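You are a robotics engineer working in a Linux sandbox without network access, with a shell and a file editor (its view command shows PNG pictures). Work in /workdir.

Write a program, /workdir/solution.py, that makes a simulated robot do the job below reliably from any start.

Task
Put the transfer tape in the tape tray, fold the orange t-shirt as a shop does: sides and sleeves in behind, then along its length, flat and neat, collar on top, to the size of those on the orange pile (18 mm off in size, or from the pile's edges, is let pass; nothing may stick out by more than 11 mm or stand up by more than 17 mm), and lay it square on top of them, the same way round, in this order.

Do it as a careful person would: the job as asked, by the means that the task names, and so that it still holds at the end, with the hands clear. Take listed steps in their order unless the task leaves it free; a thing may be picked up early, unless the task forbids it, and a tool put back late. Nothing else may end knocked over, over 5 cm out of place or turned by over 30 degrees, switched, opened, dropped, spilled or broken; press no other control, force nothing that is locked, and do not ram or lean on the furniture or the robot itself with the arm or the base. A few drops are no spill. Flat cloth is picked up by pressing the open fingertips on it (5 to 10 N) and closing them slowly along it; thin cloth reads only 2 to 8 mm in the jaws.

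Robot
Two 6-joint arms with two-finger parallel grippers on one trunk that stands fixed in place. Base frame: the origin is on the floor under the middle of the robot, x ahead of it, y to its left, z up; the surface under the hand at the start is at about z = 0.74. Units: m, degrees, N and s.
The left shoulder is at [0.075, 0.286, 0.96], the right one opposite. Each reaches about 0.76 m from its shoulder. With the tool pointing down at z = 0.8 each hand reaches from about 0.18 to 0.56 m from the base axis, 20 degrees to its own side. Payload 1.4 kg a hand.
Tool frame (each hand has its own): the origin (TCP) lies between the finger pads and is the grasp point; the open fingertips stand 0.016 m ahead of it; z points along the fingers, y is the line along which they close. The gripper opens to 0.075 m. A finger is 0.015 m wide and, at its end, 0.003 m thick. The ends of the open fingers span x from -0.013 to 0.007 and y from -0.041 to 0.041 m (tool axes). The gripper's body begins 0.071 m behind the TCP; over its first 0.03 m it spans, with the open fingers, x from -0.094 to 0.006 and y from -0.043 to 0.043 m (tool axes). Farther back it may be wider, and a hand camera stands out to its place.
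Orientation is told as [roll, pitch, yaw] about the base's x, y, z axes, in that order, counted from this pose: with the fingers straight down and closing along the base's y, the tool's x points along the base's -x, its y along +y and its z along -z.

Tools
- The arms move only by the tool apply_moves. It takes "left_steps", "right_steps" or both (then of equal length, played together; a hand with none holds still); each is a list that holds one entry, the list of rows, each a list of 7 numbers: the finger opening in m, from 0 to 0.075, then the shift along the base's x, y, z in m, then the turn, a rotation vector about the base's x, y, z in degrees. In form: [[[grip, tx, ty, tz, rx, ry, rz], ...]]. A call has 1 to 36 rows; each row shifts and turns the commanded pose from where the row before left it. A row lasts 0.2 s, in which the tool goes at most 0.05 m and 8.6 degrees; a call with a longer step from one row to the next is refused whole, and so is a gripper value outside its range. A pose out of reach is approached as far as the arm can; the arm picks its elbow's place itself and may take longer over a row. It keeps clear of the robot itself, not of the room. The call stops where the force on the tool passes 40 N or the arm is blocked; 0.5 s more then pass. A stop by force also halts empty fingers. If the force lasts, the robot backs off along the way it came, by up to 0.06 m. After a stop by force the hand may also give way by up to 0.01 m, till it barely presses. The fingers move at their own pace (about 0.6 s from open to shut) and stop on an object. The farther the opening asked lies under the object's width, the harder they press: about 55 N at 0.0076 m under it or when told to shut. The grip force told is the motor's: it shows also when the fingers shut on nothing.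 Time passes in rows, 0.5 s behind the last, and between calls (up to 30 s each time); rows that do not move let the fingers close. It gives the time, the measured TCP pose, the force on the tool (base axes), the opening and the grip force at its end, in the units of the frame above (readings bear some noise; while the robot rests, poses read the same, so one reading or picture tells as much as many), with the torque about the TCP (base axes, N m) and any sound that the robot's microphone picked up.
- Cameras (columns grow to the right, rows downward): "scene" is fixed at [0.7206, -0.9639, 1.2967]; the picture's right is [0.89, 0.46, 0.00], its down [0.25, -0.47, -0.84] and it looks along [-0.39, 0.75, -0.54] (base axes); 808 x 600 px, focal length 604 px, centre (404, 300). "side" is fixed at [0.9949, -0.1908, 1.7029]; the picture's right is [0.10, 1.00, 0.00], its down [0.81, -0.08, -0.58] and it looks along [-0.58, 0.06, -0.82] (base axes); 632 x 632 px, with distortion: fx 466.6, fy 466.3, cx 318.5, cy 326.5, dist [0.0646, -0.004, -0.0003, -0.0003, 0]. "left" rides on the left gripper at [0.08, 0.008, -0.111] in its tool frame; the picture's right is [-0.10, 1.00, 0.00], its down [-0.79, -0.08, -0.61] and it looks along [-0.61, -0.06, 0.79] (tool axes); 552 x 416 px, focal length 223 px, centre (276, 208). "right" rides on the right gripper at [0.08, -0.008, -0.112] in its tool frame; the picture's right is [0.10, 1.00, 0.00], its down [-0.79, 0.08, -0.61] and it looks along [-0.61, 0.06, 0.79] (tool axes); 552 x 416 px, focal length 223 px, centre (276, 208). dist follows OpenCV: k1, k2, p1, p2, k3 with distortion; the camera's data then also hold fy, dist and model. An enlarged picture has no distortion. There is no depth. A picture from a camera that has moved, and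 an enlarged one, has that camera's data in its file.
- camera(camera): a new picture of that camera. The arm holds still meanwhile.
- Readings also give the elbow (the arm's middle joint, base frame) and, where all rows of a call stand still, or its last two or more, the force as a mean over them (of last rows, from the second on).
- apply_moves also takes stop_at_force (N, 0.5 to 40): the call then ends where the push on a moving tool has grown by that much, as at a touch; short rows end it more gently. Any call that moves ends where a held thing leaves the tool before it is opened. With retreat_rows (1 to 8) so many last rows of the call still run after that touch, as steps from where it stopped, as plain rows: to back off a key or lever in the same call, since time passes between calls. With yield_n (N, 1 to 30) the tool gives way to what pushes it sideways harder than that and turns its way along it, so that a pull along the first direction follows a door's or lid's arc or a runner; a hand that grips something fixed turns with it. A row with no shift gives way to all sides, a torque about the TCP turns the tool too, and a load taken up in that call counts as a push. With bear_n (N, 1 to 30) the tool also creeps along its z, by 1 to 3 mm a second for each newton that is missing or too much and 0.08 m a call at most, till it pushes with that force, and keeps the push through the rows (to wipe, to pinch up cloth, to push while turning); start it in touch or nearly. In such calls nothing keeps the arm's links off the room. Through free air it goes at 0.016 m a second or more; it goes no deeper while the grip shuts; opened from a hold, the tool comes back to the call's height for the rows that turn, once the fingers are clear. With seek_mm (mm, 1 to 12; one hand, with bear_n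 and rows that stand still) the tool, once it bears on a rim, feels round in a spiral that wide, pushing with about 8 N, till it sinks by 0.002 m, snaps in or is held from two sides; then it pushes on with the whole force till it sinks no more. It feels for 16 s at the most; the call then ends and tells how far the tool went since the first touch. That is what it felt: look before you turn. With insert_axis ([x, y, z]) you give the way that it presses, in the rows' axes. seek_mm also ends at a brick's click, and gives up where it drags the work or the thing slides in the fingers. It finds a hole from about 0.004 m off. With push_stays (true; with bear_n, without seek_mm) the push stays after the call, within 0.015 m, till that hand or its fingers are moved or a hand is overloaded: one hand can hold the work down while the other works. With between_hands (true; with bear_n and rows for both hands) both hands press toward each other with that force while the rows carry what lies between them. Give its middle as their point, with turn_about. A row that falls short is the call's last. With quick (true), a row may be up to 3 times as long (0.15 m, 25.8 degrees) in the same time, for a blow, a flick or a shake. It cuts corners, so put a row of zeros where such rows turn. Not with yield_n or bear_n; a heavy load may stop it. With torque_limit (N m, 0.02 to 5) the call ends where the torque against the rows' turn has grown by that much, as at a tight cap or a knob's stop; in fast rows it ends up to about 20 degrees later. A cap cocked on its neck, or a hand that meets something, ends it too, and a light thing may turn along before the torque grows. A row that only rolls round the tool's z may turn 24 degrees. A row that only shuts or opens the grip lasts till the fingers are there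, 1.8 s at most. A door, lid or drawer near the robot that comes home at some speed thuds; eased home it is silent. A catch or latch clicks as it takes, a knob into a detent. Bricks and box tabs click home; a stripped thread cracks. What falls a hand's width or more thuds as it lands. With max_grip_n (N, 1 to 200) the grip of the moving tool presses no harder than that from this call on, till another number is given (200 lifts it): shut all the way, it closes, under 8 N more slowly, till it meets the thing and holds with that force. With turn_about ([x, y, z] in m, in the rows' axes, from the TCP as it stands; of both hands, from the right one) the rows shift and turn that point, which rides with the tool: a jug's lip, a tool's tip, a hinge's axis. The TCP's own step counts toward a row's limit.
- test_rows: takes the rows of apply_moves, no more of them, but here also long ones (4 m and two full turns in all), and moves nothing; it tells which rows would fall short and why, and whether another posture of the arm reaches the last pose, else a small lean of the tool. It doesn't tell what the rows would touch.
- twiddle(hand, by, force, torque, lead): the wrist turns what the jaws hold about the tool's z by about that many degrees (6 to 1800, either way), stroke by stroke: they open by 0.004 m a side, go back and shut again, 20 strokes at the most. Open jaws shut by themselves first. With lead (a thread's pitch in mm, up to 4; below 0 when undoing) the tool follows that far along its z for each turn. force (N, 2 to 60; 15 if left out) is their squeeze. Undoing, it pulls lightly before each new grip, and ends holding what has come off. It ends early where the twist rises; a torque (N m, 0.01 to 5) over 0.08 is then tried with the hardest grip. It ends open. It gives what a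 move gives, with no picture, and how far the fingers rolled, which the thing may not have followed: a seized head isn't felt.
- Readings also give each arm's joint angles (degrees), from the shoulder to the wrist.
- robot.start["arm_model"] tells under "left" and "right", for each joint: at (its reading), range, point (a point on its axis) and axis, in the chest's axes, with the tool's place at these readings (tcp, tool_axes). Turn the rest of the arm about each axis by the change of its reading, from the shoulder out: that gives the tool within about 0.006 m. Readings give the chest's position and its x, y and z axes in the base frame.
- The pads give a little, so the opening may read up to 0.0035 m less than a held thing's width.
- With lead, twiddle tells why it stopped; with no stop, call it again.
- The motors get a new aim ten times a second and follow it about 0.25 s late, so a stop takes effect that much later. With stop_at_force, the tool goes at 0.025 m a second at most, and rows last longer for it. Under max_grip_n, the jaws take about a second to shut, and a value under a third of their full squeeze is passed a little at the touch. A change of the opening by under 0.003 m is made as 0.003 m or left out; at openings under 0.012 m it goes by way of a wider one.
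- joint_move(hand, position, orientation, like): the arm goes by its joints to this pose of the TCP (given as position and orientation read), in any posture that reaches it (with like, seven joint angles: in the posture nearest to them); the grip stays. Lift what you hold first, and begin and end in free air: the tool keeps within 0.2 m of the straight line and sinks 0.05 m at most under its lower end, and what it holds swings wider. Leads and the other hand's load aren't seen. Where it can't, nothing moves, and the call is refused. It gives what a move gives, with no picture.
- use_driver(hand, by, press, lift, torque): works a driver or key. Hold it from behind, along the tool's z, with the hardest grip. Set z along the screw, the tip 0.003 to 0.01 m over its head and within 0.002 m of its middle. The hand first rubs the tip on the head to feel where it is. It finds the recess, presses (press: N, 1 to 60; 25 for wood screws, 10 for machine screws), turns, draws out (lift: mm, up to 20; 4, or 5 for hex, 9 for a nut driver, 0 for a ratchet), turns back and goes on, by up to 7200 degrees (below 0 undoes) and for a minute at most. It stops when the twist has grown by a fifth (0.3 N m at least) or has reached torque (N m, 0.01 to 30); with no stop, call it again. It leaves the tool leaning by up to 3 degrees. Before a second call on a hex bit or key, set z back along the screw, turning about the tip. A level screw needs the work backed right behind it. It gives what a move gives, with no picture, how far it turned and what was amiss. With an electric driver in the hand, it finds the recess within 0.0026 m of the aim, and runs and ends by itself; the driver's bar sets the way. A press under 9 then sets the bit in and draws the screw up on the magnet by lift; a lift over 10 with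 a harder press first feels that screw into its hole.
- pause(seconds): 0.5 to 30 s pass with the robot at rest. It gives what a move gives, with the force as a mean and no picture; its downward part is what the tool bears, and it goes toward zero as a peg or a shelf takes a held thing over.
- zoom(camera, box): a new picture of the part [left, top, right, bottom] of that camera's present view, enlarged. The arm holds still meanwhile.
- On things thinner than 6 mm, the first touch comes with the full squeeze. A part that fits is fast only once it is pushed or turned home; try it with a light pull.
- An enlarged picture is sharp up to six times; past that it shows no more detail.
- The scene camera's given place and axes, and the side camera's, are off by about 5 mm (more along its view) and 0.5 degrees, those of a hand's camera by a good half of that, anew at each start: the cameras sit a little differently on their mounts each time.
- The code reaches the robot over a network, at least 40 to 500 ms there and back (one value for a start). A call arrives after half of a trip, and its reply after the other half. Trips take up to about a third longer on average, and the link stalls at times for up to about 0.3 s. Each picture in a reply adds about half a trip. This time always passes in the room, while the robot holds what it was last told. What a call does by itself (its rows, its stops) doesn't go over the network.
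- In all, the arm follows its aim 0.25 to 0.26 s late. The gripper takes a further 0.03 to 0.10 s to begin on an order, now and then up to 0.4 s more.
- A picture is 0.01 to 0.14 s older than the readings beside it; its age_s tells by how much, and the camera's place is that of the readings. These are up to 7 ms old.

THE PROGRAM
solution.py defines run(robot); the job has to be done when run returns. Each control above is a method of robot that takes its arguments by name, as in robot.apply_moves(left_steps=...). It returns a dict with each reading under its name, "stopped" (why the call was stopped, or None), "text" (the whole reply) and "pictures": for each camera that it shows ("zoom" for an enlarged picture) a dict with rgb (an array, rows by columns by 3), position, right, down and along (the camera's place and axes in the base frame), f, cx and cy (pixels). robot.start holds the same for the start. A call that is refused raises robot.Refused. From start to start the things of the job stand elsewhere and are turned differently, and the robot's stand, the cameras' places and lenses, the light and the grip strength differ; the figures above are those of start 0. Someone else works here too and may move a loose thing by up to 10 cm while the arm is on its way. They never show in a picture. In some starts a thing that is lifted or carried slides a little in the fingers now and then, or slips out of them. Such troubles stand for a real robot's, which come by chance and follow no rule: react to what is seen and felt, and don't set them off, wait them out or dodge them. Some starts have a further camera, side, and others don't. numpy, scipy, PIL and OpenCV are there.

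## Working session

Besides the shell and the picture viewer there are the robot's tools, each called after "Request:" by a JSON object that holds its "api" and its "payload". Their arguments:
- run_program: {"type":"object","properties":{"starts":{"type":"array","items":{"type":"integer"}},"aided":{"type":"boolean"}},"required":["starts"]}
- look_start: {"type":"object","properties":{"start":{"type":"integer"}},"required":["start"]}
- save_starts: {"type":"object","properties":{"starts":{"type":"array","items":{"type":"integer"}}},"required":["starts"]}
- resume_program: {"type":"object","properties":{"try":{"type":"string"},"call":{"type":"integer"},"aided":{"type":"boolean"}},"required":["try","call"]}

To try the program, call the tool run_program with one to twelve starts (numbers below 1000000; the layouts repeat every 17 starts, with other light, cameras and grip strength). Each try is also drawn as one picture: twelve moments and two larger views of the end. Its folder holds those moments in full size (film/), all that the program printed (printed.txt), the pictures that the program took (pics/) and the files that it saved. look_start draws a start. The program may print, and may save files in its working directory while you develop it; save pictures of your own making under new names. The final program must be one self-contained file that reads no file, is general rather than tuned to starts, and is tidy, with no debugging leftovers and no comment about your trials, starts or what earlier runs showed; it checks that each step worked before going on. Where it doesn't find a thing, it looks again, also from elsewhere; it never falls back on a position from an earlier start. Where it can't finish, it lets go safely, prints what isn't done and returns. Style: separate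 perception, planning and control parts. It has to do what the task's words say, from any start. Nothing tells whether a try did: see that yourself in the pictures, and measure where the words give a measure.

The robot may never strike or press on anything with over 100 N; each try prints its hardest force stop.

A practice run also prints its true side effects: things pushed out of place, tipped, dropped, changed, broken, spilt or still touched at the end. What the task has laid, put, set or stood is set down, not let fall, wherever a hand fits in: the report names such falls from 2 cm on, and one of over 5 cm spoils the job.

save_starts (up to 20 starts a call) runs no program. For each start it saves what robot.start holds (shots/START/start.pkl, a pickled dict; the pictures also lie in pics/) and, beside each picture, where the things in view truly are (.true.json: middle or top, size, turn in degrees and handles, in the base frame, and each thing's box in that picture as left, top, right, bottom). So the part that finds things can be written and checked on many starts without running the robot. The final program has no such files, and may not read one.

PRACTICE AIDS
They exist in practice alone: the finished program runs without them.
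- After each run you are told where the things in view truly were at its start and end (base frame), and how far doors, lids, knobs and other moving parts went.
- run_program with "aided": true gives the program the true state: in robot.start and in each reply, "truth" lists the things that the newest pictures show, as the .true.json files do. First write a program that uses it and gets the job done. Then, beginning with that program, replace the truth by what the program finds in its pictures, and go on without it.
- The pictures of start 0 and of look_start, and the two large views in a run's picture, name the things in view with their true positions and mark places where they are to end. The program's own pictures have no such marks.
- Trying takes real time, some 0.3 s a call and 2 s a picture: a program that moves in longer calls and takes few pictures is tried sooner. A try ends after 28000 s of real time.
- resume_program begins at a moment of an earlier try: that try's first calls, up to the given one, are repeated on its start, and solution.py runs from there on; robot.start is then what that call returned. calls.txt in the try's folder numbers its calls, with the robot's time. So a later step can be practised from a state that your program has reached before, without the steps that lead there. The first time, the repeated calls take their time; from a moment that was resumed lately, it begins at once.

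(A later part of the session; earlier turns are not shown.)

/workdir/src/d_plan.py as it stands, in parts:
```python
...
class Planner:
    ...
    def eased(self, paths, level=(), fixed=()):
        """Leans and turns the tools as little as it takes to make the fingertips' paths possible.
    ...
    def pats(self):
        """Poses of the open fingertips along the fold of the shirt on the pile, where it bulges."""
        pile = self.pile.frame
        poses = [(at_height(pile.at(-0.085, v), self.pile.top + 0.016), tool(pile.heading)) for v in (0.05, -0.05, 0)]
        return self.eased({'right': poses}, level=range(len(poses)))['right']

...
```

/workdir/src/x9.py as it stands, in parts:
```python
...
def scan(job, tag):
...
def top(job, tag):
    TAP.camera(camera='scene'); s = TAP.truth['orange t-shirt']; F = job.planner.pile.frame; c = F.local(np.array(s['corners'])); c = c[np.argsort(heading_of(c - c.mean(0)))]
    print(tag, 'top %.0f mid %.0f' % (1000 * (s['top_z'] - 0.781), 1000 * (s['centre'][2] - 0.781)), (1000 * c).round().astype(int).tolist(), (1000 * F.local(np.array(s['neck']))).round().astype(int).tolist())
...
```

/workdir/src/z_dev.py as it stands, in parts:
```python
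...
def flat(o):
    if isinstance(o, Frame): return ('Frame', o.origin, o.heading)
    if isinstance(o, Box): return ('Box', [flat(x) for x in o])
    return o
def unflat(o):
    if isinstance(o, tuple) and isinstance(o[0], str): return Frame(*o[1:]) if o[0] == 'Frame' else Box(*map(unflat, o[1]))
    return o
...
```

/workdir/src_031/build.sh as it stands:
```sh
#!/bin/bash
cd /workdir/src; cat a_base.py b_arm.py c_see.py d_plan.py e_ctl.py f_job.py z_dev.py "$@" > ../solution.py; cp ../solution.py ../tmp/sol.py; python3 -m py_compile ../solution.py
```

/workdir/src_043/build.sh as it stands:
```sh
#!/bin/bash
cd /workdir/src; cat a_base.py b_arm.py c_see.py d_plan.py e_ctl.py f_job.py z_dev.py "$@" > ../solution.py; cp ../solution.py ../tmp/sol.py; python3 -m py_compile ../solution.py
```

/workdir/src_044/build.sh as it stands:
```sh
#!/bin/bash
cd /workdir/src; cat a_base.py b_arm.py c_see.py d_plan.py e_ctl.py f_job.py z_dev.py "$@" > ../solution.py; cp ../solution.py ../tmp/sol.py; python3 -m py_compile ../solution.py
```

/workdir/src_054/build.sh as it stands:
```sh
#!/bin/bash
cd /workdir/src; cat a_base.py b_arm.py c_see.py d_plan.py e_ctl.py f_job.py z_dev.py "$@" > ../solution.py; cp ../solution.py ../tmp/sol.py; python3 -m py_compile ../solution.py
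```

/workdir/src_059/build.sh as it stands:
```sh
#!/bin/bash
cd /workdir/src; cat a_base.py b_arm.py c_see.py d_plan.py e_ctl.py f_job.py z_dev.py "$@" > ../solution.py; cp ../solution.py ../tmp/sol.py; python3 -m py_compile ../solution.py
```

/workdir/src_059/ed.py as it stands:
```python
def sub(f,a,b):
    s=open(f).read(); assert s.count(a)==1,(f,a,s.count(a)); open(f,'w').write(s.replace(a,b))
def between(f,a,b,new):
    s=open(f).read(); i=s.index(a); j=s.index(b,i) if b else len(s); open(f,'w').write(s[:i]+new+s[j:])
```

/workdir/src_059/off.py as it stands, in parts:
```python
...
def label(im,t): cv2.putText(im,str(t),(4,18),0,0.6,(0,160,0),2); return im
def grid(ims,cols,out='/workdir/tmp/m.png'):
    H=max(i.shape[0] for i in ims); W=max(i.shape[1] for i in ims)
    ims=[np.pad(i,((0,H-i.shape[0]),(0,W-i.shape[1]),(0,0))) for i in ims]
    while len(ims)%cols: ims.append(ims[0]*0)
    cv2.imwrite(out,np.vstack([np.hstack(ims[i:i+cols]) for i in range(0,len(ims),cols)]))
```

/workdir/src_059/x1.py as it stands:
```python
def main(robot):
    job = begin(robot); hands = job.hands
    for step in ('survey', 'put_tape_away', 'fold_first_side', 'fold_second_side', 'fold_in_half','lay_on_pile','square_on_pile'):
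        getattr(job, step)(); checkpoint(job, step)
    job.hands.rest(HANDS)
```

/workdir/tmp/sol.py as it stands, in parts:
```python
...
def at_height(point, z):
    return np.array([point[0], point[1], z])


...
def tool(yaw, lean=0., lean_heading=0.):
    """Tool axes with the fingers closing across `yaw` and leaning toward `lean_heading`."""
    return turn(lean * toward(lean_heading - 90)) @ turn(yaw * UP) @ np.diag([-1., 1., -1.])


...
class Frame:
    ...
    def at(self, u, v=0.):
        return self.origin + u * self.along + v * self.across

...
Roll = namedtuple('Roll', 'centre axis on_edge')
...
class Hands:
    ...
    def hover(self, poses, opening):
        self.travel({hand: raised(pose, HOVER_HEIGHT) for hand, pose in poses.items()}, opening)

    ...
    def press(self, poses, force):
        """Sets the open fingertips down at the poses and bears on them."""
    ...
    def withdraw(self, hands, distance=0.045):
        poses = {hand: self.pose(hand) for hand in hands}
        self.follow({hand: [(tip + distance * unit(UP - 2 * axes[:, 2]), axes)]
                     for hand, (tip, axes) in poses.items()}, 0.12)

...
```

```bash
cd /workdir; cat runs/075_start432/log.txt | cut -c1-250; tail -5 runs/075_start433/log.txt | cut -c1-250
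```

```text
shirt [ 0.1933 -0.0983  0.742 ] -1.1603559494893219 [0.5 0.7 0.3 0.6 0.8 0.7 0.9 0.7 0.8 0.4 0.6 0.3 0.7 0.6 0.8 0.8 0.7 1. ] [[0.4, -3.2, 2.3, 0.4, 0.8, -0.3, 0.0, 1.6, -2.8, 3.8, 2.1, 5.9, 2.3, -0.5, -1.0, 0.3, 0.2, -0.2, 0.3, -0.0, -8.2], [0.5, -2
pile [ 0.3153 -0.5493  0.742 ] 7.59481934034099 [0.2323 0.2088 0.777 ]
== CHECKPOINT survey call 48 t=55 rt=68
Traceback (most recent call last):
  File "solution.py", line 1782, in run
    try: main(robot)
         ~~~~^^^^^^^
  File "solution.py", line 1825, in main
    getattr(job, step)(); checkpoint(job, step)
                          ~~~~~~~~~~^^^^^^^^^^^
  File "solution.py", line 1766, in checkpoint
    pickle.dump(dict(calls=TAP.calls, start={k: v for k, v in TAP.start.items() if k in ('arm_model', 'chest position', 'chest axes')}, reply={k: v for k, v in job.hands.reply.items() if k != 'pictures'}, opening=job.hands.opening,
    ~~~~~~~~~~~^^^^^^^^^^^^^^^^^^^^^^^^^^^^^^^^^^^^^^^^^^^^^^^^^^^^^^^^^^^^^^^^^^^^^^^^^^^^^^^^^^^^^^^^^^^^^^^^^^^^^^^^^^^^^^^^^^^^^^^^^^^^^^^^^^^^^^^^^^^^^^^^^^^^^^^^^^^^^^^^^^^^^^^^^^^^^^^^^^^^^^^^^^^^^^^^^^^^^^^^^^^^^^^^^^^^^^^^
_pickle.PicklingError: Can't pickle <class '<run_path>.Roll'>: import of module '<run_path>' failed

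    ~~~~~~~~~~~^^^^^^^^^^^^^^^^^^^^^^^^^^^^^^^^^^^^^^^^^^^^^^^^^^^^^^^^^^^^^^^^^^^^^^^^^^^^^^^^^^^^^^^^^^^^^^^^^^^^^^^^^^^^^^^^^^^^^^^^^^^^^^^^^^^^^^^^^^^^^^^^^^^^^^^^^^^^^^^^^^^^^^^^^^^^^^^^^^^^^^^^^^^^^^^^^^^^^^^^^^^^^^^^^^^^^^^^
                     errors={h: a.errors for h, a in job.hands.arms.items()}, boxes=[flat(job.planner.pile), flat(job.planner.tray)], state={k: flat(v) for k, v in vars(job).items() if k not in ('hands', 'planner')}), open('state_%s.pkl' % tag, 'wb')
                     ^^^^^^^^^^^^^^^^^^^^^^^^^^^^^^^^^^^^^^^^^^^^^^^^^^^^^^^^^^^^^^^^^^^^^^^^^^^^^^^^^^^^^^^^^^^^^^^^^^^^^^^^^^^^^^^^^^^^^^^^^^^^^^^^^^^^^^^^^^^^^^^^^^^^^^^^^^^^^^^^^^^^^^^^^^^^^^^^^^^^^^^^^^^^^^^^^^^^^^^^^^^^^^^^^^^^^^^^^^^^^^^^^^^^^
_pickle.PicklingError: Can't pickle <class '<run_path>.Roll'>: import of module '<run_path>' failed
```

```bash
cd /workdir/src; grep -n "Roll = " *.py; python3 - <<'EOF'
from ed import sub
sub('z_dev.py',"""    return o
def unflat(o):
""","""    if isinstance(o, Roll): return ('Roll', list(o))
    return o
def unflat(o):
    if isinstance(o, tuple) and o[0] == 'Roll': return Roll(*o[1])
""")
sub('z_dev.py',"isinstance(o, tuple) and o[0] == 'Roll'","isinstance(o, tuple) and isinstance(o[0], str) and o[0] == 'Roll'")
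EOF
./build.sh x1.py; grep -h "^pile" ../runs/075_*/log.txt; python3 - <<'EOF'
import sys; sys.path.insert(0,'/workdir/src')
from off import *
r=Roll(*[np.zeros(3)]*len(Roll._fields)); print(unflat(pickle.loads(pickle.dumps(flat(r)))))
EOF
```

```text
c_see.py:15:Roll = namedtuple('Roll', 'centre axis on_edge')
pile [ 0.3153 -0.5493  0.742 ] 7.59481934034099 [0.2323 0.2088 0.777 ]
pile [ 0.321 -0.358  0.742] 6.8604894873429885 [0.2312 0.2089 0.77  ]
pile [ 0.3428 -0.3305  0.742 ] -5.322979694319201 [0.2266 0.2045 0.775 ]
pile [ 0.2944 -0.447   0.742 ] -3.814953073196989 [0.2335 0.2106 0.772 ]
pile [ 0.284  -0.3785  0.742 ] 0.3150089606644997 [0.2307 0.2081 0.773 ]
pile [ 0.4059 -0.4838  0.742 ] -0.09305727517630658 [0.2358 0.2101 0.769 ]
pile [ 0.3994 -0.5215  0.742 ] 3.154411522467484 [0.2334 0.2062 0.777 ]
pile [ 0.31   -0.3256  0.742 ] 23.258352577779704 [0.2302 0.2085 0.773 ]
pile [ 0.3974 -0.4863  0.742 ] -11.754994613857662 [0.2337 0.2114 0.772 ]
pile [ 0.2835 -0.4592  0.742 ] -10.730420000568756 [0.2328 0.2101 0.772 ]
pile [ 0.2714 -0.5695  0.742 ] -0.7539488964812335 [0.2305 0.2063 0.777 ]
pile [ 0.3134 -0.5093  0.742 ] -10.047701737202715 [0.2304 0.2091 0.774 ]
Roll(centre=array([0., 0., 0.]), axis=array([0., 0., 0.]), on_edge=array([0., 0., 0.]))
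```

```bash
cd /workdir/src; python3 - <<'EOF'
from ed import sub
sub('d_plan.py','self.pile.top + 0.016), tool(pile.heading))','self.pile.top + 0.022), tool(pile.heading))')
EOF
./build.sh x1.py
```

```text
(no output)
```

Request:
{"api": "run_program", "payload": {"starts": [432,433,434,435,436,437,438,439,440,441,442,443], "aided": true}}

```text
start 432: the program ran to its end; ended at 412 s after 296 calls; force stops 0; side effects: none; picture: runs/076_start432/film.png
truly, at the start (base frame, m): transfer tape middle [0.439, -0.358, 0.75], turned -157.0 degrees; tape tray top [0.5, 0.3, 0.744], turned -90.0 degrees; orange t-shirt middle [0.418, -0.103, 0.742], its own corners (two of the hem, then the upper outer ends) [[0.674, -0.29, 0.742], [0.681, 0.074, 0.743], [0.297, 0.174, 0.743], [0.286, -0.375, 0.743]], the middle of its top edge [0.194, -0.099, 0.742], 100% lying open; folded orange t-shirt middle [0.32, -0.545, 0.771], turned -82.0 degrees; folded orange t-shirt middle [0.322, -0.548, 0.75], turned -85.0 degrees; tape tray middle [0.5, 0.3, 0.754], turned -90.0 degrees
truly, at the end (base frame, m): transfer tape middle [0.495, 0.3, 0.754], turned -67.0 degrees; tape tray top [0.5, 0.3, 0.744], turned -90.0 degrees; orange t-shirt middle [0.297, -0.541, 0.792], its own corners (two of the hem, then the upper outer ends) [[0.424, -0.502, 0.798], [0.433, -0.579, 0.793], [0.278, -0.529, 0.786], [0.263, -0.544, 0.791]], the middle of its top edge [0.406, -0.534, 0.787], 28% lying open; folded orange t-shirt middle [0.32, -0.545, 0.771], turned -82.0 degrees; tape tray middle [0.5, 0.3, 0.754], turned -90.0 degrees; folded orange t-shirt middle [0.322, -0.548, 0.75], turned -85.0 degrees

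start 433: the program ran to its end; ended at 426 s after 297 calls; force stops 0; side effects: none; picture: runs/076_start433/film.png
truly, at the start (base frame, m): transfer tape middle [0.534, -0.359, 0.75], turned -86.0 degrees; tape tray top [0.55, 0.5, 0.744], turned -90.0 degrees; orange t-shirt middle [0.475, 0.08, 0.742], its own corners (two of the hem, then the upper outer ends) [[0.741, -0.094, 0.742], [0.728, 0.27, 0.743], [0.339, 0.35, 0.743], [0.357, -0.199, 0.743]], the middle of its top edge [0.251, 0.072, 0.742], 100% lying open; folded orange t-shirt middle [0.322, -0.356, 0.771], turned -84.0 degrees; folded orange t-shirt middle [0.324, -0.36, 0.75], turned -86.0 degrees
truly, at the end (base frame, m): transfer tape middle [0.549, 0.501, 0.754], turned 24.0 degrees; tape tray top [0.55, 0.5, 0.744], turned -90.0 degrees; orange t-shirt middle [0.31, -0.357, 0.792], its own corners (two of the hem, then the upper outer ends) [[0.427, -0.313, 0.789], [0.44, -0.38, 0.795], [0.301, -0.324, 0.789], [0.336, -0.406, 0.795]], the middle of its top edge [0.422, -0.357, 0.787], 28% lying open; folded orange t-shirt middle [0.322, -0.356, 0.771], turned -84.0 degrees; folded orange t-shirt middle [0.324, -0.36, 0.75], turned -86.0 degrees; tape tray middle [0.55, 0.5, 0.754], turned -90.0 degrees

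start 434: the program ran to its end; ended at 411 s after 318 calls; force stops 0; side effects: none; picture: runs/076_start434/film.png
truly, at the start (base frame, m): transfer tape middle [0.56, -0.242, 0.75], turned 8.0 degrees; tape tray top [0.5, 0.5, 0.744], turned -90.0 degrees; orange t-shirt middle [0.417, 0.114, 0.742], its own corners (two of the hem, then the upper outer ends) [[0.688, -0.051, 0.742], [0.665, 0.313, 0.743], [0.273, 0.38, 0.743], [0.308, -0.167, 0.743]], the middle of its top edge [0.193, 0.1, 0.742], 100% lying open; folded orange t-shirt middle [0.347, -0.329, 0.771], turned -95.0 degrees; folded orange t-shirt middle [0.344, -0.342, 0.75], turned -98.0 degrees; tape tray middle [0.5, 0.5, 0.754], turned -90.0 degrees
truly, at the end (base frame, m): transfer tape middle [0.498, 0.498, 0.754], turned 97.0 degrees; tape tray top [0.5, 0.5, 0.744], turned -90.0 degrees; orange t-shirt middle [0.321, -0.335, 0.792], its own corners (two of the hem, then the upper outer ends) [[0.448, -0.318, 0.798], [0.441, -0.376, 0.792], [0.328, -0.287, 0.79], [0.327, -0.392, 0.795]], the middle of its top edge [0.435, -0.34, 0.788], 27% lying open; folded orange t-shirt middle [0.347, -0.329, 0.771], turned -95.0 degrees; folded orange t-shirt middle [0.344, -0.342, 0.75], turned -98.0 degrees; tape tray middle [0.5, 0.5, 0.754], turned -90.0 degrees

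start 435: the program ran to its end; ended at 419 s after 301 calls; force stops 0; side effects: none; picture: runs/076_start435/film.png
truly, at the start (base frame, m): transfer tape middle [0.537, -0.424, 0.75], turned -27.0 degrees; tape tray top [0.5, 0.4, 0.744], turned -90.0 degrees; orange t-shirt middle [0.416, 0.002, 0.742], its own corners (two of the hem, then the upper outer ends) [[0.653, -0.209, 0.742], [0.695, 0.153, 0.743], [0.322, 0.289, 0.743], [0.259, -0.256, 0.743]], the middle of its top edge [0.194, 0.028, 0.742], 100% lying open; folded orange t-shirt middle [0.291, -0.441, 0.771], turned -93.0 degrees; folded orange t-shirt middle [0.289, -0.453, 0.75], turned -96.0 degrees; tape tray middle [0.5, 0.4, 0.754], turned -90.0 degrees
truly, at the end (base frame, m): transfer tape middle [0.497, 0.401, 0.754], turned 79.0 degrees; tape tray top [0.5, 0.4, 0.744], turned -90.0 degrees; orange t-shirt middle [0.28, -0.438, 0.792], its own corners (two of the hem, then the upper outer ends) [[0.405, -0.415, 0.789], [0.393, -0.486, 0.791], [0.291, -0.417, 0.786], [0.283, -0.476, 0.795]], the middle of its top edge [0.397, -0.443, 0.788], 28% lying open; folded orange t-shirt middle [0.291, -0.441, 0.771], turned -93.0 degrees; folded orange t-shirt middle [0.289, -0.453, 0.75], turned -96.0 degrees; tape tray middle [0.5, 0.4, 0.754], turned -90.0 degrees
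truly, parts that move: blue mailer tuck flap turns from 90 (shut) to 0 (open) degrees: -0 at the start, -0 to -0 on the way, -0 at the end

start 436: the program ran to its end; ended at 441 s after 313 calls; force stops 0; side effects: none; picture: runs/076_start436/film.png
truly, at the start (base frame, m): transfer tape middle [0.533, -0.294, 0.75], turned 25.0 degrees; tape tray top [0.5, 0.5, 0.744], turned -90.0 degrees; orange t-shirt middle [0.422, 0.114, 0.742], its own corners (two of the hem, then the upper outer ends) [[0.7, -0.04, 0.742], [0.661, 0.323, 0.743], [0.267, 0.373, 0.743], [0.325, -0.172, 0.743]], the middle of its top edge [0.199, 0.09, 0.742], 100% lying open; folded orange t-shirt middle [0.288, -0.376, 0.771], turned -90.0 degrees; folded orange t-shirt middle [0.285, -0.384, 0.75], turned -92.0 degrees
truly, at the end (base frame, m): transfer tape middle [0.494, 0.497, 0.754], turned 133.0 degrees; tape tray top [0.5, 0.5, 0.744], turned -90.0 degrees; orange t-shirt middle [0.275, -0.381, 0.793], its own corners (two of the hem, then the upper outer ends) [[0.41, -0.355, 0.786], [0.41, -0.41, 0.798], [0.248, -0.35, 0.797], [0.293, -0.44, 0.797]], the middle of its top edge [0.382, -0.378, 0.787], 27% lying open; folded orange t-shirt middle [0.288, -0.376, 0.771], turned -90.0 degrees; folded orange t-shirt middle [0.285, -0.384, 0.75], turned -92.0 degrees; tape tray middle [0.5, 0.5, 0.754], turned -90.0 degrees
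truly, parts that move: blue mailer tuck flap turns from 90 (shut) to 0 (open) degrees: -0 at the start, -0 to -0 on the way, -0 at the end
A try failed: the cloth cannot be pinched up.

start 437: the program ran to its end; ended at 523 s after 302 calls; force stops 0; side effects: none; picture: runs/076_start437/film.png
truly, at the start (base frame, m): transfer tape middle [0.655, -0.387, 0.75], turned 60.0 degrees; tape tray top [0.55, 0.35, 0.744], turned -90.0 degrees; orange t-shirt middle [0.466, -0.048, 0.742], its own corners (two of the hem, then the upper outer ends) [[0.723, -0.234, 0.742], [0.728, 0.13, 0.743], [0.344, 0.228, 0.743], [0.335, -0.32, 0.743]], the middle of its top edge [0.242, -0.044, 0.742], 100% lying open; folded orange t-shirt middle [0.41, -0.479, 0.771], turned -91.0 degrees; folded orange t-shirt middle [0.408, -0.489, 0.75], turned -93.0 degrees; tape tray middle [0.55, 0.35, 0.754], turned -90.0 degrees
truly, at the end (base frame, m): transfer tape middle [0.546, 0.348, 0.754], turned 154.0 degrees; orange t-shirt middle [0.387, -0.477, 0.793], its own corners (two of the hem, then the upper outer ends) [[0.519, -0.452, 0.798], [0.516, -0.516, 0.794], [0.375, -0.464, 0.793], [0.331, -0.459, 0.794]], the middle of its top edge [0.498, -0.485, 0.787], 29% lying open; folded orange t-shirt middle [0.41, -0.48, 0.771], turned -91.0 degrees; folded orange t-shirt middle [0.408, -0.489, 0.75], turned -93.0 degrees; tape tray middle [0.55, 0.35, 0.754], turned -90.0 degrees

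start 438: the program ran to its end; ended at 419 s after 306 calls; force stops 0; side effects: none; picture: runs/076_start438/film.png
truly, at the start (base frame, m): transfer tape middle [0.59, -0.311, 0.75], turned -2.0 degrees; tape tray top [0.55, 0.35, 0.744], turned -90.0 degrees; orange t-shirt middle [0.43, -0.042, 0.742], its own corners (two of the hem, then the upper outer ends) [[0.7, -0.209, 0.742], [0.679, 0.155, 0.743], [0.288, 0.225, 0.743], [0.319, -0.323, 0.743]], the middle of its top edge [0.206, -0.054, 0.742], 100% lying open; folded orange t-shirt middle [0.406, -0.517, 0.771], turned -87.0 degrees; folded orange t-shirt middle [0.405, -0.524, 0.75], turned -90.0 degrees; tape tray middle [0.55, 0.35, 0.754], turned -90.0 degrees
truly, at the end (base frame, m): transfer tape middle [0.547, 0.349, 0.754], turned 85.0 degrees; tape tray top [0.55, 0.35, 0.744], turned -90.0 degrees; orange t-shirt middle [0.379, -0.514, 0.792], its own corners (two of the hem, then the upper outer ends) [[0.512, -0.476, 0.791], [0.506, -0.531, 0.792], [0.373, -0.47, 0.791], [0.377, -0.55, 0.796]], the middle of its top edge [0.486, -0.5, 0.787], 28% lying open; folded orange t-shirt middle [0.405, -0.517, 0.771], turned -87.0 degrees; folded orange t-shirt middle [0.405, -0.524, 0.75], turned -90.0 degrees; tape tray middle [0.55, 0.35, 0.754], turned -90.0 degrees

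start 439: the program ran to its end; ended at 408 s after 288 calls; force stops 0; side effects: none; picture: runs/076_start439/film.png
truly, at the start (base frame, m): transfer tape middle [0.665, -0.256, 0.75], turned 87.0 degrees; tape tray top [0.5, 0.5, 0.744], turned -90.0 degrees; orange t-shirt middle [0.412, 0.091, 0.742], its own corners (two of the hem, then the upper outer ends) [[0.681, -0.076, 0.742], [0.661, 0.288, 0.743], [0.27, 0.358, 0.743], [0.301, -0.19, 0.743]], the middle of its top edge [0.188, 0.079, 0.742], 100% lying open; folded orange t-shirt middle [0.313, -0.324, 0.771], turned -67.0 degrees; folded orange t-shirt middle [0.315, -0.329, 0.75], turned -70.0 degrees; tape tray middle [0.5, 0.5, 0.754], turned -90.0 degrees
truly, at the end (base frame, m): transfer tape middle [0.491, 0.496, 0.754], turned -174.0 degrees; orange t-shirt middle [0.311, -0.329, 0.792], its own corners (two of the hem, then the upper outer ends) [[0.421, -0.247, 0.783], [0.443, -0.302, 0.797], [0.325, -0.39, 0.791], [0.333, -0.371, 0.802]], the middle of its top edge [0.413, -0.291, 0.793], 28% lying open; folded orange t-shirt middle [0.313, -0.324, 0.771], turned -67.0 degrees; folded orange t-shirt middle [0.315, -0.329, 0.75], turned -70.0 degrees; tape tray middle [0.5, 0.5, 0.754], turned -90.0 degrees

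start 440: the program ran to its end; ended at 464 s after 306 calls; force stops 0; side effects: none; picture: runs/076_start440/film.png
truly, at the start (base frame, m): transfer tape middle [0.636, -0.384, 0.75], turned 175.0 degrees; tape tray top [0.55, 0.35, 0.744], turned -90.0 degrees; orange t-shirt middle [0.456, -0.03, 0.742], its own corners (two of the hem, then the upper outer ends) [[0.703, -0.228, 0.742], [0.727, 0.136, 0.743], [0.347, 0.253, 0.742], [0.312, -0.295, 0.743]], the middle of its top edge [0.232, -0.015, 0.742], 100% lying open; folded orange t-shirt middle [0.402, -0.482, 0.771], turned -102.0 degrees; folded orange t-shirt middle [0.399, -0.494, 0.75], turned -104.0 degrees; tape tray middle [0.55, 0.35, 0.754], turned -90.0 degrees
truly, at the end (base frame, m): transfer tape middle [0.543, 0.35, 0.754], turned -95.0 degrees; orange t-shirt middle [0.387, -0.481, 0.792], its own corners (two of the hem, then the upper outer ends) [[0.523, -0.487, 0.789], [0.502, -0.553, 0.792], [0.396, -0.453, 0.789], [0.35, -0.486, 0.791]], the middle of its top edge [0.499, -0.508, 0.787], 29% lying open; folded orange t-shirt middle [0.402, -0.482, 0.771], turned -102.0 degrees; folded orange t-shirt middle [0.399, -0.494, 0.75], turned -104.0 degrees; tape tray middle [0.55, 0.35, 0.754], turned -90.0 degrees

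start 441: the program ran to its end; ended at 407 s after 291 calls; force stops 0; side effects: none; picture: runs/076_start441/film.png
truly, at the start (base frame, m): transfer tape middle [0.552, -0.37, 0.75], turned -41.0 degrees; tape tray top [0.5, 0.35, 0.744], turned -90.0 degrees; orange t-shirt middle [0.429, -0.032, 0.742], its own corners (two of the hem, then the upper outer ends) [[0.687, -0.217, 0.742], [0.69, 0.148, 0.743], [0.305, 0.244, 0.743], [0.3, -0.305, 0.743]], the middle of its top edge [0.205, -0.03, 0.742], 100% lying open; tape tray middle [0.5, 0.35, 0.754], turned -90.0 degrees; folded orange t-shirt middle [0.287, -0.458, 0.771], turned -101.0 degrees; folded orange t-shirt middle [0.283, -0.471, 0.75], turned -104.0 degrees
truly, at the end (base frame, m): transfer tape middle [0.496, 0.348, 0.754], turned 50.0 degrees; tape tray top [0.5, 0.35, 0.744], turned -90.0 degrees; orange t-shirt middle [0.278, -0.455, 0.792], its own corners (two of the hem, then the upper outer ends) [[0.414, -0.453, 0.796], [0.402, -0.519, 0.791], [0.26, -0.437, 0.786], [0.245, -0.474, 0.791]], the middle of its top edge [0.387, -0.469, 0.791], 29% lying open; folded orange t-shirt middle [0.287, -0.458, 0.771], turned -101.0 degrees; folded orange t-shirt middle [0.283, -0.471, 0.75], turned -104.0 degrees; tape tray middle [0.5, 0.35, 0.754], turned -90.0 degrees

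start 442: the program ran to its end; ended at 405 s after 301 calls; force stops 0; side effects: none; picture: runs/076_start442/film.png
truly, at the start (base frame, m): transfer tape middle [0.602, -0.542, 0.75], turned -166.0 degrees; tape tray top [0.5, 0.3, 0.744], turned -90.0 degrees; orange t-shirt middle [0.42, -0.09, 0.742], its own corners (two of the hem, then the upper outer ends) [[0.691, -0.255, 0.742], [0.667, 0.109, 0.743], [0.276, 0.176, 0.743], [0.311, -0.372, 0.743]], the middle of its top edge [0.196, -0.104, 0.742], 100% lying open; folded orange t-shirt middle [0.277, -0.566, 0.771], turned -91.0 degrees; folded orange t-shirt middle [0.275, -0.576, 0.75], turned -94.0 degrees; tape tray middle [0.5, 0.3, 0.754], turned -90.0 degrees
truly, at the end (base frame, m): transfer tape middle [0.496, 0.298, 0.754], turned -66.0 degrees; tape tray top [0.5, 0.3, 0.744], turned -90.0 degrees; orange t-shirt middle [0.257, -0.563, 0.792], its own corners (two of the hem, then the upper outer ends) [[0.391, -0.538, 0.791], [0.39, -0.591, 0.798], [0.245, -0.51, 0.79], [0.265, -0.616, 0.8]], the middle of its top edge [0.366, -0.568, 0.789], 28% lying open; tape tray middle [0.5, 0.3, 0.754], turned -90.0 degrees; folded orange t-shirt middle [0.277, -0.567, 0.771], turned -91.0 degrees; folded orange t-shirt middle [0.275, -0.576, 0.75], turned -94.0 degrees

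start 443: the program ran to its end; ended at 468 s after 347 calls; force stops 0; side effects: none; picture: runs/076_start443/film.png
truly, at the start (base frame, m): transfer tape middle [0.598, -0.54, 0.75], turned -159.0 degrees; tape tray top [0.5, 0.35, 0.744], turned -90.0 degrees; orange t-shirt middle [0.428, -0.033, 0.742], its own corners (two of the hem, then the upper outer ends) [[0.699, -0.198, 0.742], [0.675, 0.166, 0.743], [0.283, 0.233, 0.743], [0.32, -0.315, 0.742]], the middle of its top edge [0.204, -0.047, 0.742], 100% lying open; folded orange t-shirt middle [0.317, -0.503, 0.771], turned -100.0 degrees; folded orange t-shirt middle [0.314, -0.517, 0.75], turned -103.0 degrees; tape tray middle [0.5, 0.35, 0.754], turned -90.0 degrees
truly, at the end (base frame, m): transfer tape middle [0.501, 0.348, 0.754], turned -47.0 degrees; tape tray top [0.5, 0.35, 0.744], turned -90.0 degrees; orange t-shirt middle [0.298, -0.501, 0.792], its own corners (two of the hem, then the upper outer ends) [[0.44, -0.505, 0.796], [0.424, -0.55, 0.794], [0.297, -0.463, 0.794], [0.248, -0.488, 0.794]], the middle of its top edge [0.408, -0.514, 0.792], 29% lying open; folded orange t-shirt middle [0.317, -0.503, 0.771], turned -100.0 degrees; folded orange t-shirt middle [0.314, -0.517, 0.75], turned -103.0 degrees; tape tray middle [0.5, 0.35, 0.754], turned -90.0 degrees
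truly, parts that move: blue mailer tuck flap turns from 90 (shut) to 0 (open) degrees: -0 at the start, -0 to -0 on the way, -0 at the end
```

```bash
cd /workdir; for d in runs/076_start*; do echo "== ${d##*start}"; sed -n '/CHECKPOINT lay_on_pile/,$p' $d/log.txt | grep -E "^TOP|^on pile|MISHAP|tug at|Trouble|Error|unsettled|NOTE|STOPPED" | sed -E 's/ +/ /g; s/^TOP pat ([0-9]+) (.*)/\1 \2/' | awk '/^TOP before/{printf "B%s %s%s%s%s%s%s%s%s | ",$3,$4,$5,$6,$7,$8,$9,$10,$11;k=0;next} /^[0-9]/{k++; if(k<3) printf "%s ",$1; else {printf "%s %s%s%s%s%s%s%s%s | ",$1,$2,$3,$4,$5,$6,$7,$8,$9}; next} {print substr($0,1,110)}'; done
```

```text
== 432
B37 [[-122,-99],[107,-104],[117,103],[-120,108]] | 35 35 34 [[-124,-98],[106,-104],[117,103],[-120,108]] | on pile [-4. 6.5 -1.8 10.1]
== 433
B37 [[-114,-109],[122,-87],[108,115],[-115,98]] | 28 28 28 [[-115,-108],[122,-87],[108,115],[-117,98]] | on pile [-0.9 0.1 0.9 2.6]
== 434
B35 [[-124,-106],[101,-104],[99,96],[-130,80]] | 34 33 32 [[-125,-106],[101,-104],[99,96],[-133,81]] | on pile [-9.9 -4.1 0.9 11.5]
== 435
B34 [[-118,-98],[109,-101],[115,104],[-113,104]] | 33 33 33 [[-118,-97],[108,-101],[115,104],[-114,105]] | on pile [-9.3 6. 0.6 10.4]
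== 436
B37 [[-109,-102],[127,-88],[120,103],[-114,91]] | 36 36 36 [[-111,-103],[127,-88],[120,103],[-115,91]] | on pile [-4.2 -1. 3.3 10.5]
== 437
B43 [[-105,-112],[116,-93],[112,106],[-124,92]] | 35 35 35 [[-112,-111],[116,-93],[112,106],[-128,92]] | on pile [-6.6 -0.8 3.3 12.8]
== 438
B47 [[-126,-105],[105,-93],[109,102],[-124,82]] | 36 36 38 [[-127,-105],[105,-93],[109,102],[-124,82]] | on pile [-6.9 1.5 1.8 10.1]
== 439
B36 [[-101,-99],[133,-93],[128,103],[-114,91]] | 34 33 32 [[-104,-101],[133,-93],[128,103],[-114,90]] | on pile [-0.1 2.3 2. 6.4]
== 440
B34 [[-111,-113],[115,-113],[121,97],[-117,95]] | 32 32 31 [[-113,-112],[115,-113],[121,97],[-119,94]] | on pile [ 1.3 -4.3 -0.4 5.1]
== 441
B40 [[-103,-110],[128,-97],[124,102],[-107,96]] | 34 33 34 [[-105,-109],[128,-97],[124,102],[-111,95]] | on pile [0.2 1.4 3.6 8.9]
== 442
B37 [[-116,-101],[121,-81],[109,114],[-121,95]] | 32 31 30 [[-118,-101],[121,-81],[109,114],[-124,94]] | on pile [-0.2 3.4 3.2 10. ]
== 443
B44 [[-122,-107],[115,-102],[102,93],[-123,78]] | 33 33 33 [[-116,-114],[115,-102],[102,93],[-127,77]] | on pile [-12. -6.5 3. 17.6]
 tug at 2 [0.1039 0.0786] by [[-1, 1], [0, 0], [14, 2], [0, 0]]
B34 [[-116,-100],[121,-99],[117,96],[-116,84]] | 32 32 32 [[-119,-99],[121,-99],[117,96],[-128,74]] | on pile [-1.3 0.6 2.6 6.2]
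```

```bash
cd /workdir; python3 - <<'EOF'
import sys; sys.path.insert(0,'/workdir/src')
from off import *
ims=[]
for n in (432,436,437,438,441,433):
    f=sorted(glob.glob(f'/workdir/runs/076_start{n}/z*_pile_scene.jpg'))[-1]
    im=cv2.imread(f); ims.append(label(cv2.resize(im,(660,int(660*im.shape[0]/im.shape[1]))),n))
grid(ims,3)
EOF
cat tmp/st.py
```

```text
import sys,glob,pickle,cv2,numpy as np
sys.path.insert(0,'/workdir/src')
from off import grid,label,Frame,sample,turn
from scipy.optimize import minimize
def heights(f,cell=0.0004):
    pics,o,hd,T=pickle.load(open(f,'rb')); F=Frame(o,hd)
    G=np.dstack(np.meshgrid(np.arange(-0.15,0.15,cell),np.arange(0.135,-0.135,-cell))); P=F.world(G)
    g=[]
    for z,c,A in pics:
        im=z['rgb'].astype(np.float32); l=np.log(im.sum(-1)+20); d=cv2.GaussianBlur(l,(0,0),0.7)-cv2.GaussianBlur(l,(0,0),2.2); g.append((d/np.sqrt(cv2.GaussianBlur(d*d,(0,0),2.5)+1e-5),im))
    def px(k,h,dx=(0,0)):
        z,c,A=pics[k]; Q=P.copy(); Q[...,2]=h; s=(Q-c)@A; return np.array([z['cx'],z['cy']])+z['f']*s[...,:2]/s[...,2:]+dx
    hs=np.arange(0.775,0.832,0.001); B=lambda a:cv2.GaussianBlur(a,(0,0),10)
    def sweep(ks,dxs):
        S=[]
        for h in hs:
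            a=[sample(g[k][0],px(k,h,d)) for k,d in zip(ks,dxs)]; n=a
            S.append(np.mean([B(n[i]*n[i+1]) for i in range(len(n)-1)],0))
        return np.array(S)
    best={}
    for k in (0,2): best[k]=max(((0,d) for d in (0,)),key=lambda d:sweep((k,1),(d,(0,0))).max(0)[150:-150,150:-150].mean())
    S=sweep((0,1,2),(best[0],(0,0),best[2])); H=hs[S.argmax(0)]; C=S.max(0)
    rgb=sample(g[1][1],px(1,H)); return G,H,C,rgb,T,best
if __name__=='__main__':
    ims=[]
    for f in sys.argv[1:]:
        G,H,C,rgb,T,best=heights(f,0.0005); H=cv2.medianBlur(np.uint8(np.round(1000*(H-0.775))),15).astype(float)-6
        inside=(np.abs(G[...,0])<0.112)&(np.abs(G[...,1])<0.09); good=inside&(C>0.12)
        p=np.percentile(H[good],[5,50,90,99.5]); top=1000*(T['orange t-shirt']['top_z']-0.781)
        print(f,'good %.2f'%(good.sum()/inside.sum()),'p5/50/90/99.5',p,'true top %.0f'%top,best)
        col=cv2.applyColorMap(np.uint8(np.clip(H,0,45)*255/45),cv2.COLORMAP_TURBO); col[C<0.12]//=4
        ims+=[cv2.resize(label(np.uint8(rgb[:,:,::-1]).copy(),f.split('/')[-2][-3:]),None,fx=2/3,fy=2/3),cv2.resize(col,None,fx=2/3,fy=2/3)]
    if len(ims)==2: ims+=[cv2.resize(p[0]['rgb'][:,:,::-1],(400,360)) for p in pickle.load(open(f,'rb'))[0][::2]]; print([(p[0]['rgb'].shape,p[0]['f'],p[1]) for p in pickle.load(open(f,'rb'))[0]])
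    grid(ims,4)
```

View /workdir/tmp/m.png

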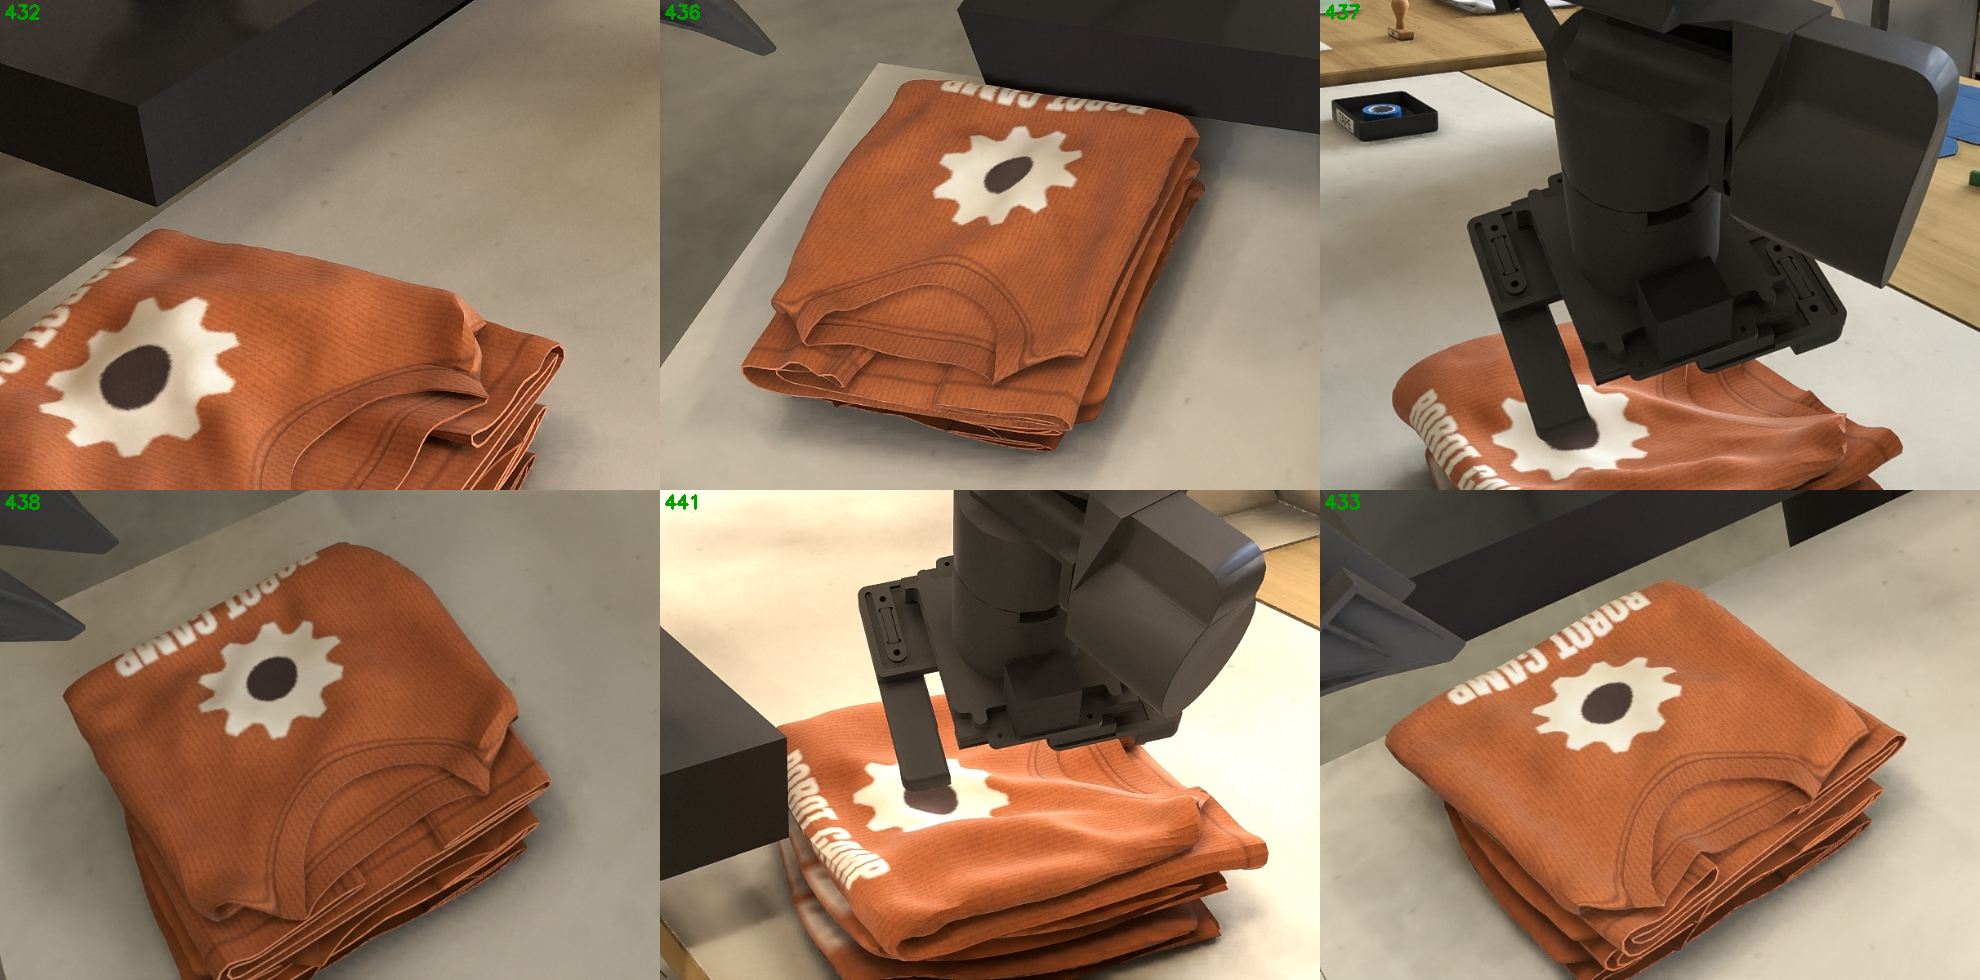

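```bash
cd /workdir/src; cp -r ../src ../src_076; cat > ../tmp/exp <<'EOF'
job.planner.pile = job.planner.pile._replace(top=0.773)
def pat(job, u, v, opening=0.06, force=6, yaw=0):
    hands, P = job.hands, job.planner; F = P.pile.frame
    pose = P.eased({'right': [(at_height(F.at(u, v), 0.795), tool(F.heading + yaw))] * 2}, level=[0, 1])['right'][0]
    hands.hover({'right': pose}, opening); hands.press({'right': pose}, force); hands.withdraw(['right'])
    top(job, 'pat %.0f %.0f' % (1000 * u, 1000 * v))
for u,v in ((-0.085,0.05),(-0.085,-0.05),(-0.085,0)): pat(job,u,v)
scan(job,'a')
for u,v in ((-0.035,0.052),(-0.035,-0.052),(0.02,0.052),(0.02,-0.052),(0.07,0.052),(0.07,-0.052),(-0.085,0.05),(-0.085,-0.05)): pat(job,u,v)
scan(job,'b')
EOF
./build.sh x9.py
```

```text
(no output)
```

Request:
{"api": "resume_program", "payload": {"try": "059_start431", "call": 302, "aided": true}}

```text
start 431: the program ran to its end; ended at 487 s after 107 calls; force stops 0; side effects: none; picture: runs/077_start431/film.png
truly, at the start (base frame, m): transfer tape middle [0.664, -0.461, 0.75], turned -137.0 degrees; tape tray top [0.55, 0.3, 0.744], turned -90.0 degrees; orange t-shirt middle [0.412, -0.116, 0.742], its own corners (two of the hem, then the upper outer ends) [[0.684, -0.28, 0.742], [0.658, 0.084, 0.743], [0.266, 0.149, 0.742], [0.305, -0.398, 0.743]], the middle of its top edge [0.188, -0.131, 0.742], 100% lying open; folded orange t-shirt middle [0.391, -0.541, 0.771], turned -69.0 degrees; folded orange t-shirt middle [0.394, -0.545, 0.75], turned -72.0 degrees; tape tray middle [0.55, 0.3, 0.754], turned -90.0 degrees
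truly, at the end (base frame, m): transfer tape middle [0.545, 0.3, 0.754], turned -43.0 degrees; tape tray top [0.55, 0.3, 0.744], turned -90.0 degrees; orange t-shirt middle [0.371, -0.544, 0.792], its own corners (two of the hem, then the upper outer ends) [[0.481, -0.47, 0.794], [0.513, -0.519, 0.795], [0.34, -0.507, 0.79], [0.359, -0.583, 0.794]], the middle of its top edge [0.477, -0.504, 0.787], 28% lying open; folded orange t-shirt middle [0.391, -0.541, 0.771], turned -69.0 degrees; folded orange t-shirt middle [0.394, -0.545, 0.75], turned -72.0 degrees; tape tray middle [0.55, 0.3, 0.754], turned -90.0 degrees
start top 38 mid 12 [[-115, -107], [122, -86], [107, 110], [-129, 93]] [94, 4]
pat -85 50 top 33 mid 11 [[-115, -107], [122, -86], [107, 110], [-130, 93]] [94, 4]
pat -85 -50 top 32 mid 11 [[-115, -107], [122, -86], [107, 110], [-130, 93]] [94, 4]
pat -85 0 top 33 mid 11 [[-115, -107], [122, -86], [107, 110], [-130, 93]] [94, 4]
pat -35 52 top 32 mid 11 [[-115, -107], [122, -86], [107, 110], [-130, 93]] [94, 4]
pat -35 -52 top 32 mid 11 [[-116, -107], [122, -86], [107, 110], [-130, 93]] [94, 4]
pat 20 52 top 32 mid 11 [[-116, -107], [122, -86], [107, 111], [-130, 93]] [94, 4]
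pat 20 -52 top 31 mid 11 [[-114, -108], [122, -87], [107, 110], [-131, 93]] [94, 4]
pat 70 52 top 31 mid 11 [[-114, -108], [122, -87], [107, 110], [-131, 93]] [94, 4]
pat 70 -52 top 29 mid 11 [[-114, -108], [122, -86], [107, 110], [-130, 93]] [94, 4]
pat -85 50 top 30 mid 11 [[-115, -108], [122, -86], [107, 110], [-132, 92]] [94, 4]
pat -85 -50 top 30 mid 11 [[-115, -107], [122, -86], [107, 110], [-132, 92]] [94, 4]
```

```bash
cd /workdir; python3 tmp/st.py runs/077_start431/scan_a.pkl runs/077_start431/scan_b.pkl
```

```text
runs/077_start431/scan_a.pkl good 0.99 p5/50/90/99.5 [-1. 17. 32. 43.] true top 33 {0: (0, 0), 2: (0, 0)}
runs/077_start431/scan_b.pkl good 0.99 p5/50/90/99.5 [ 0. 17. 28. 39.] true top 30 {0: (0, 0), 2: (0, 0)}
```

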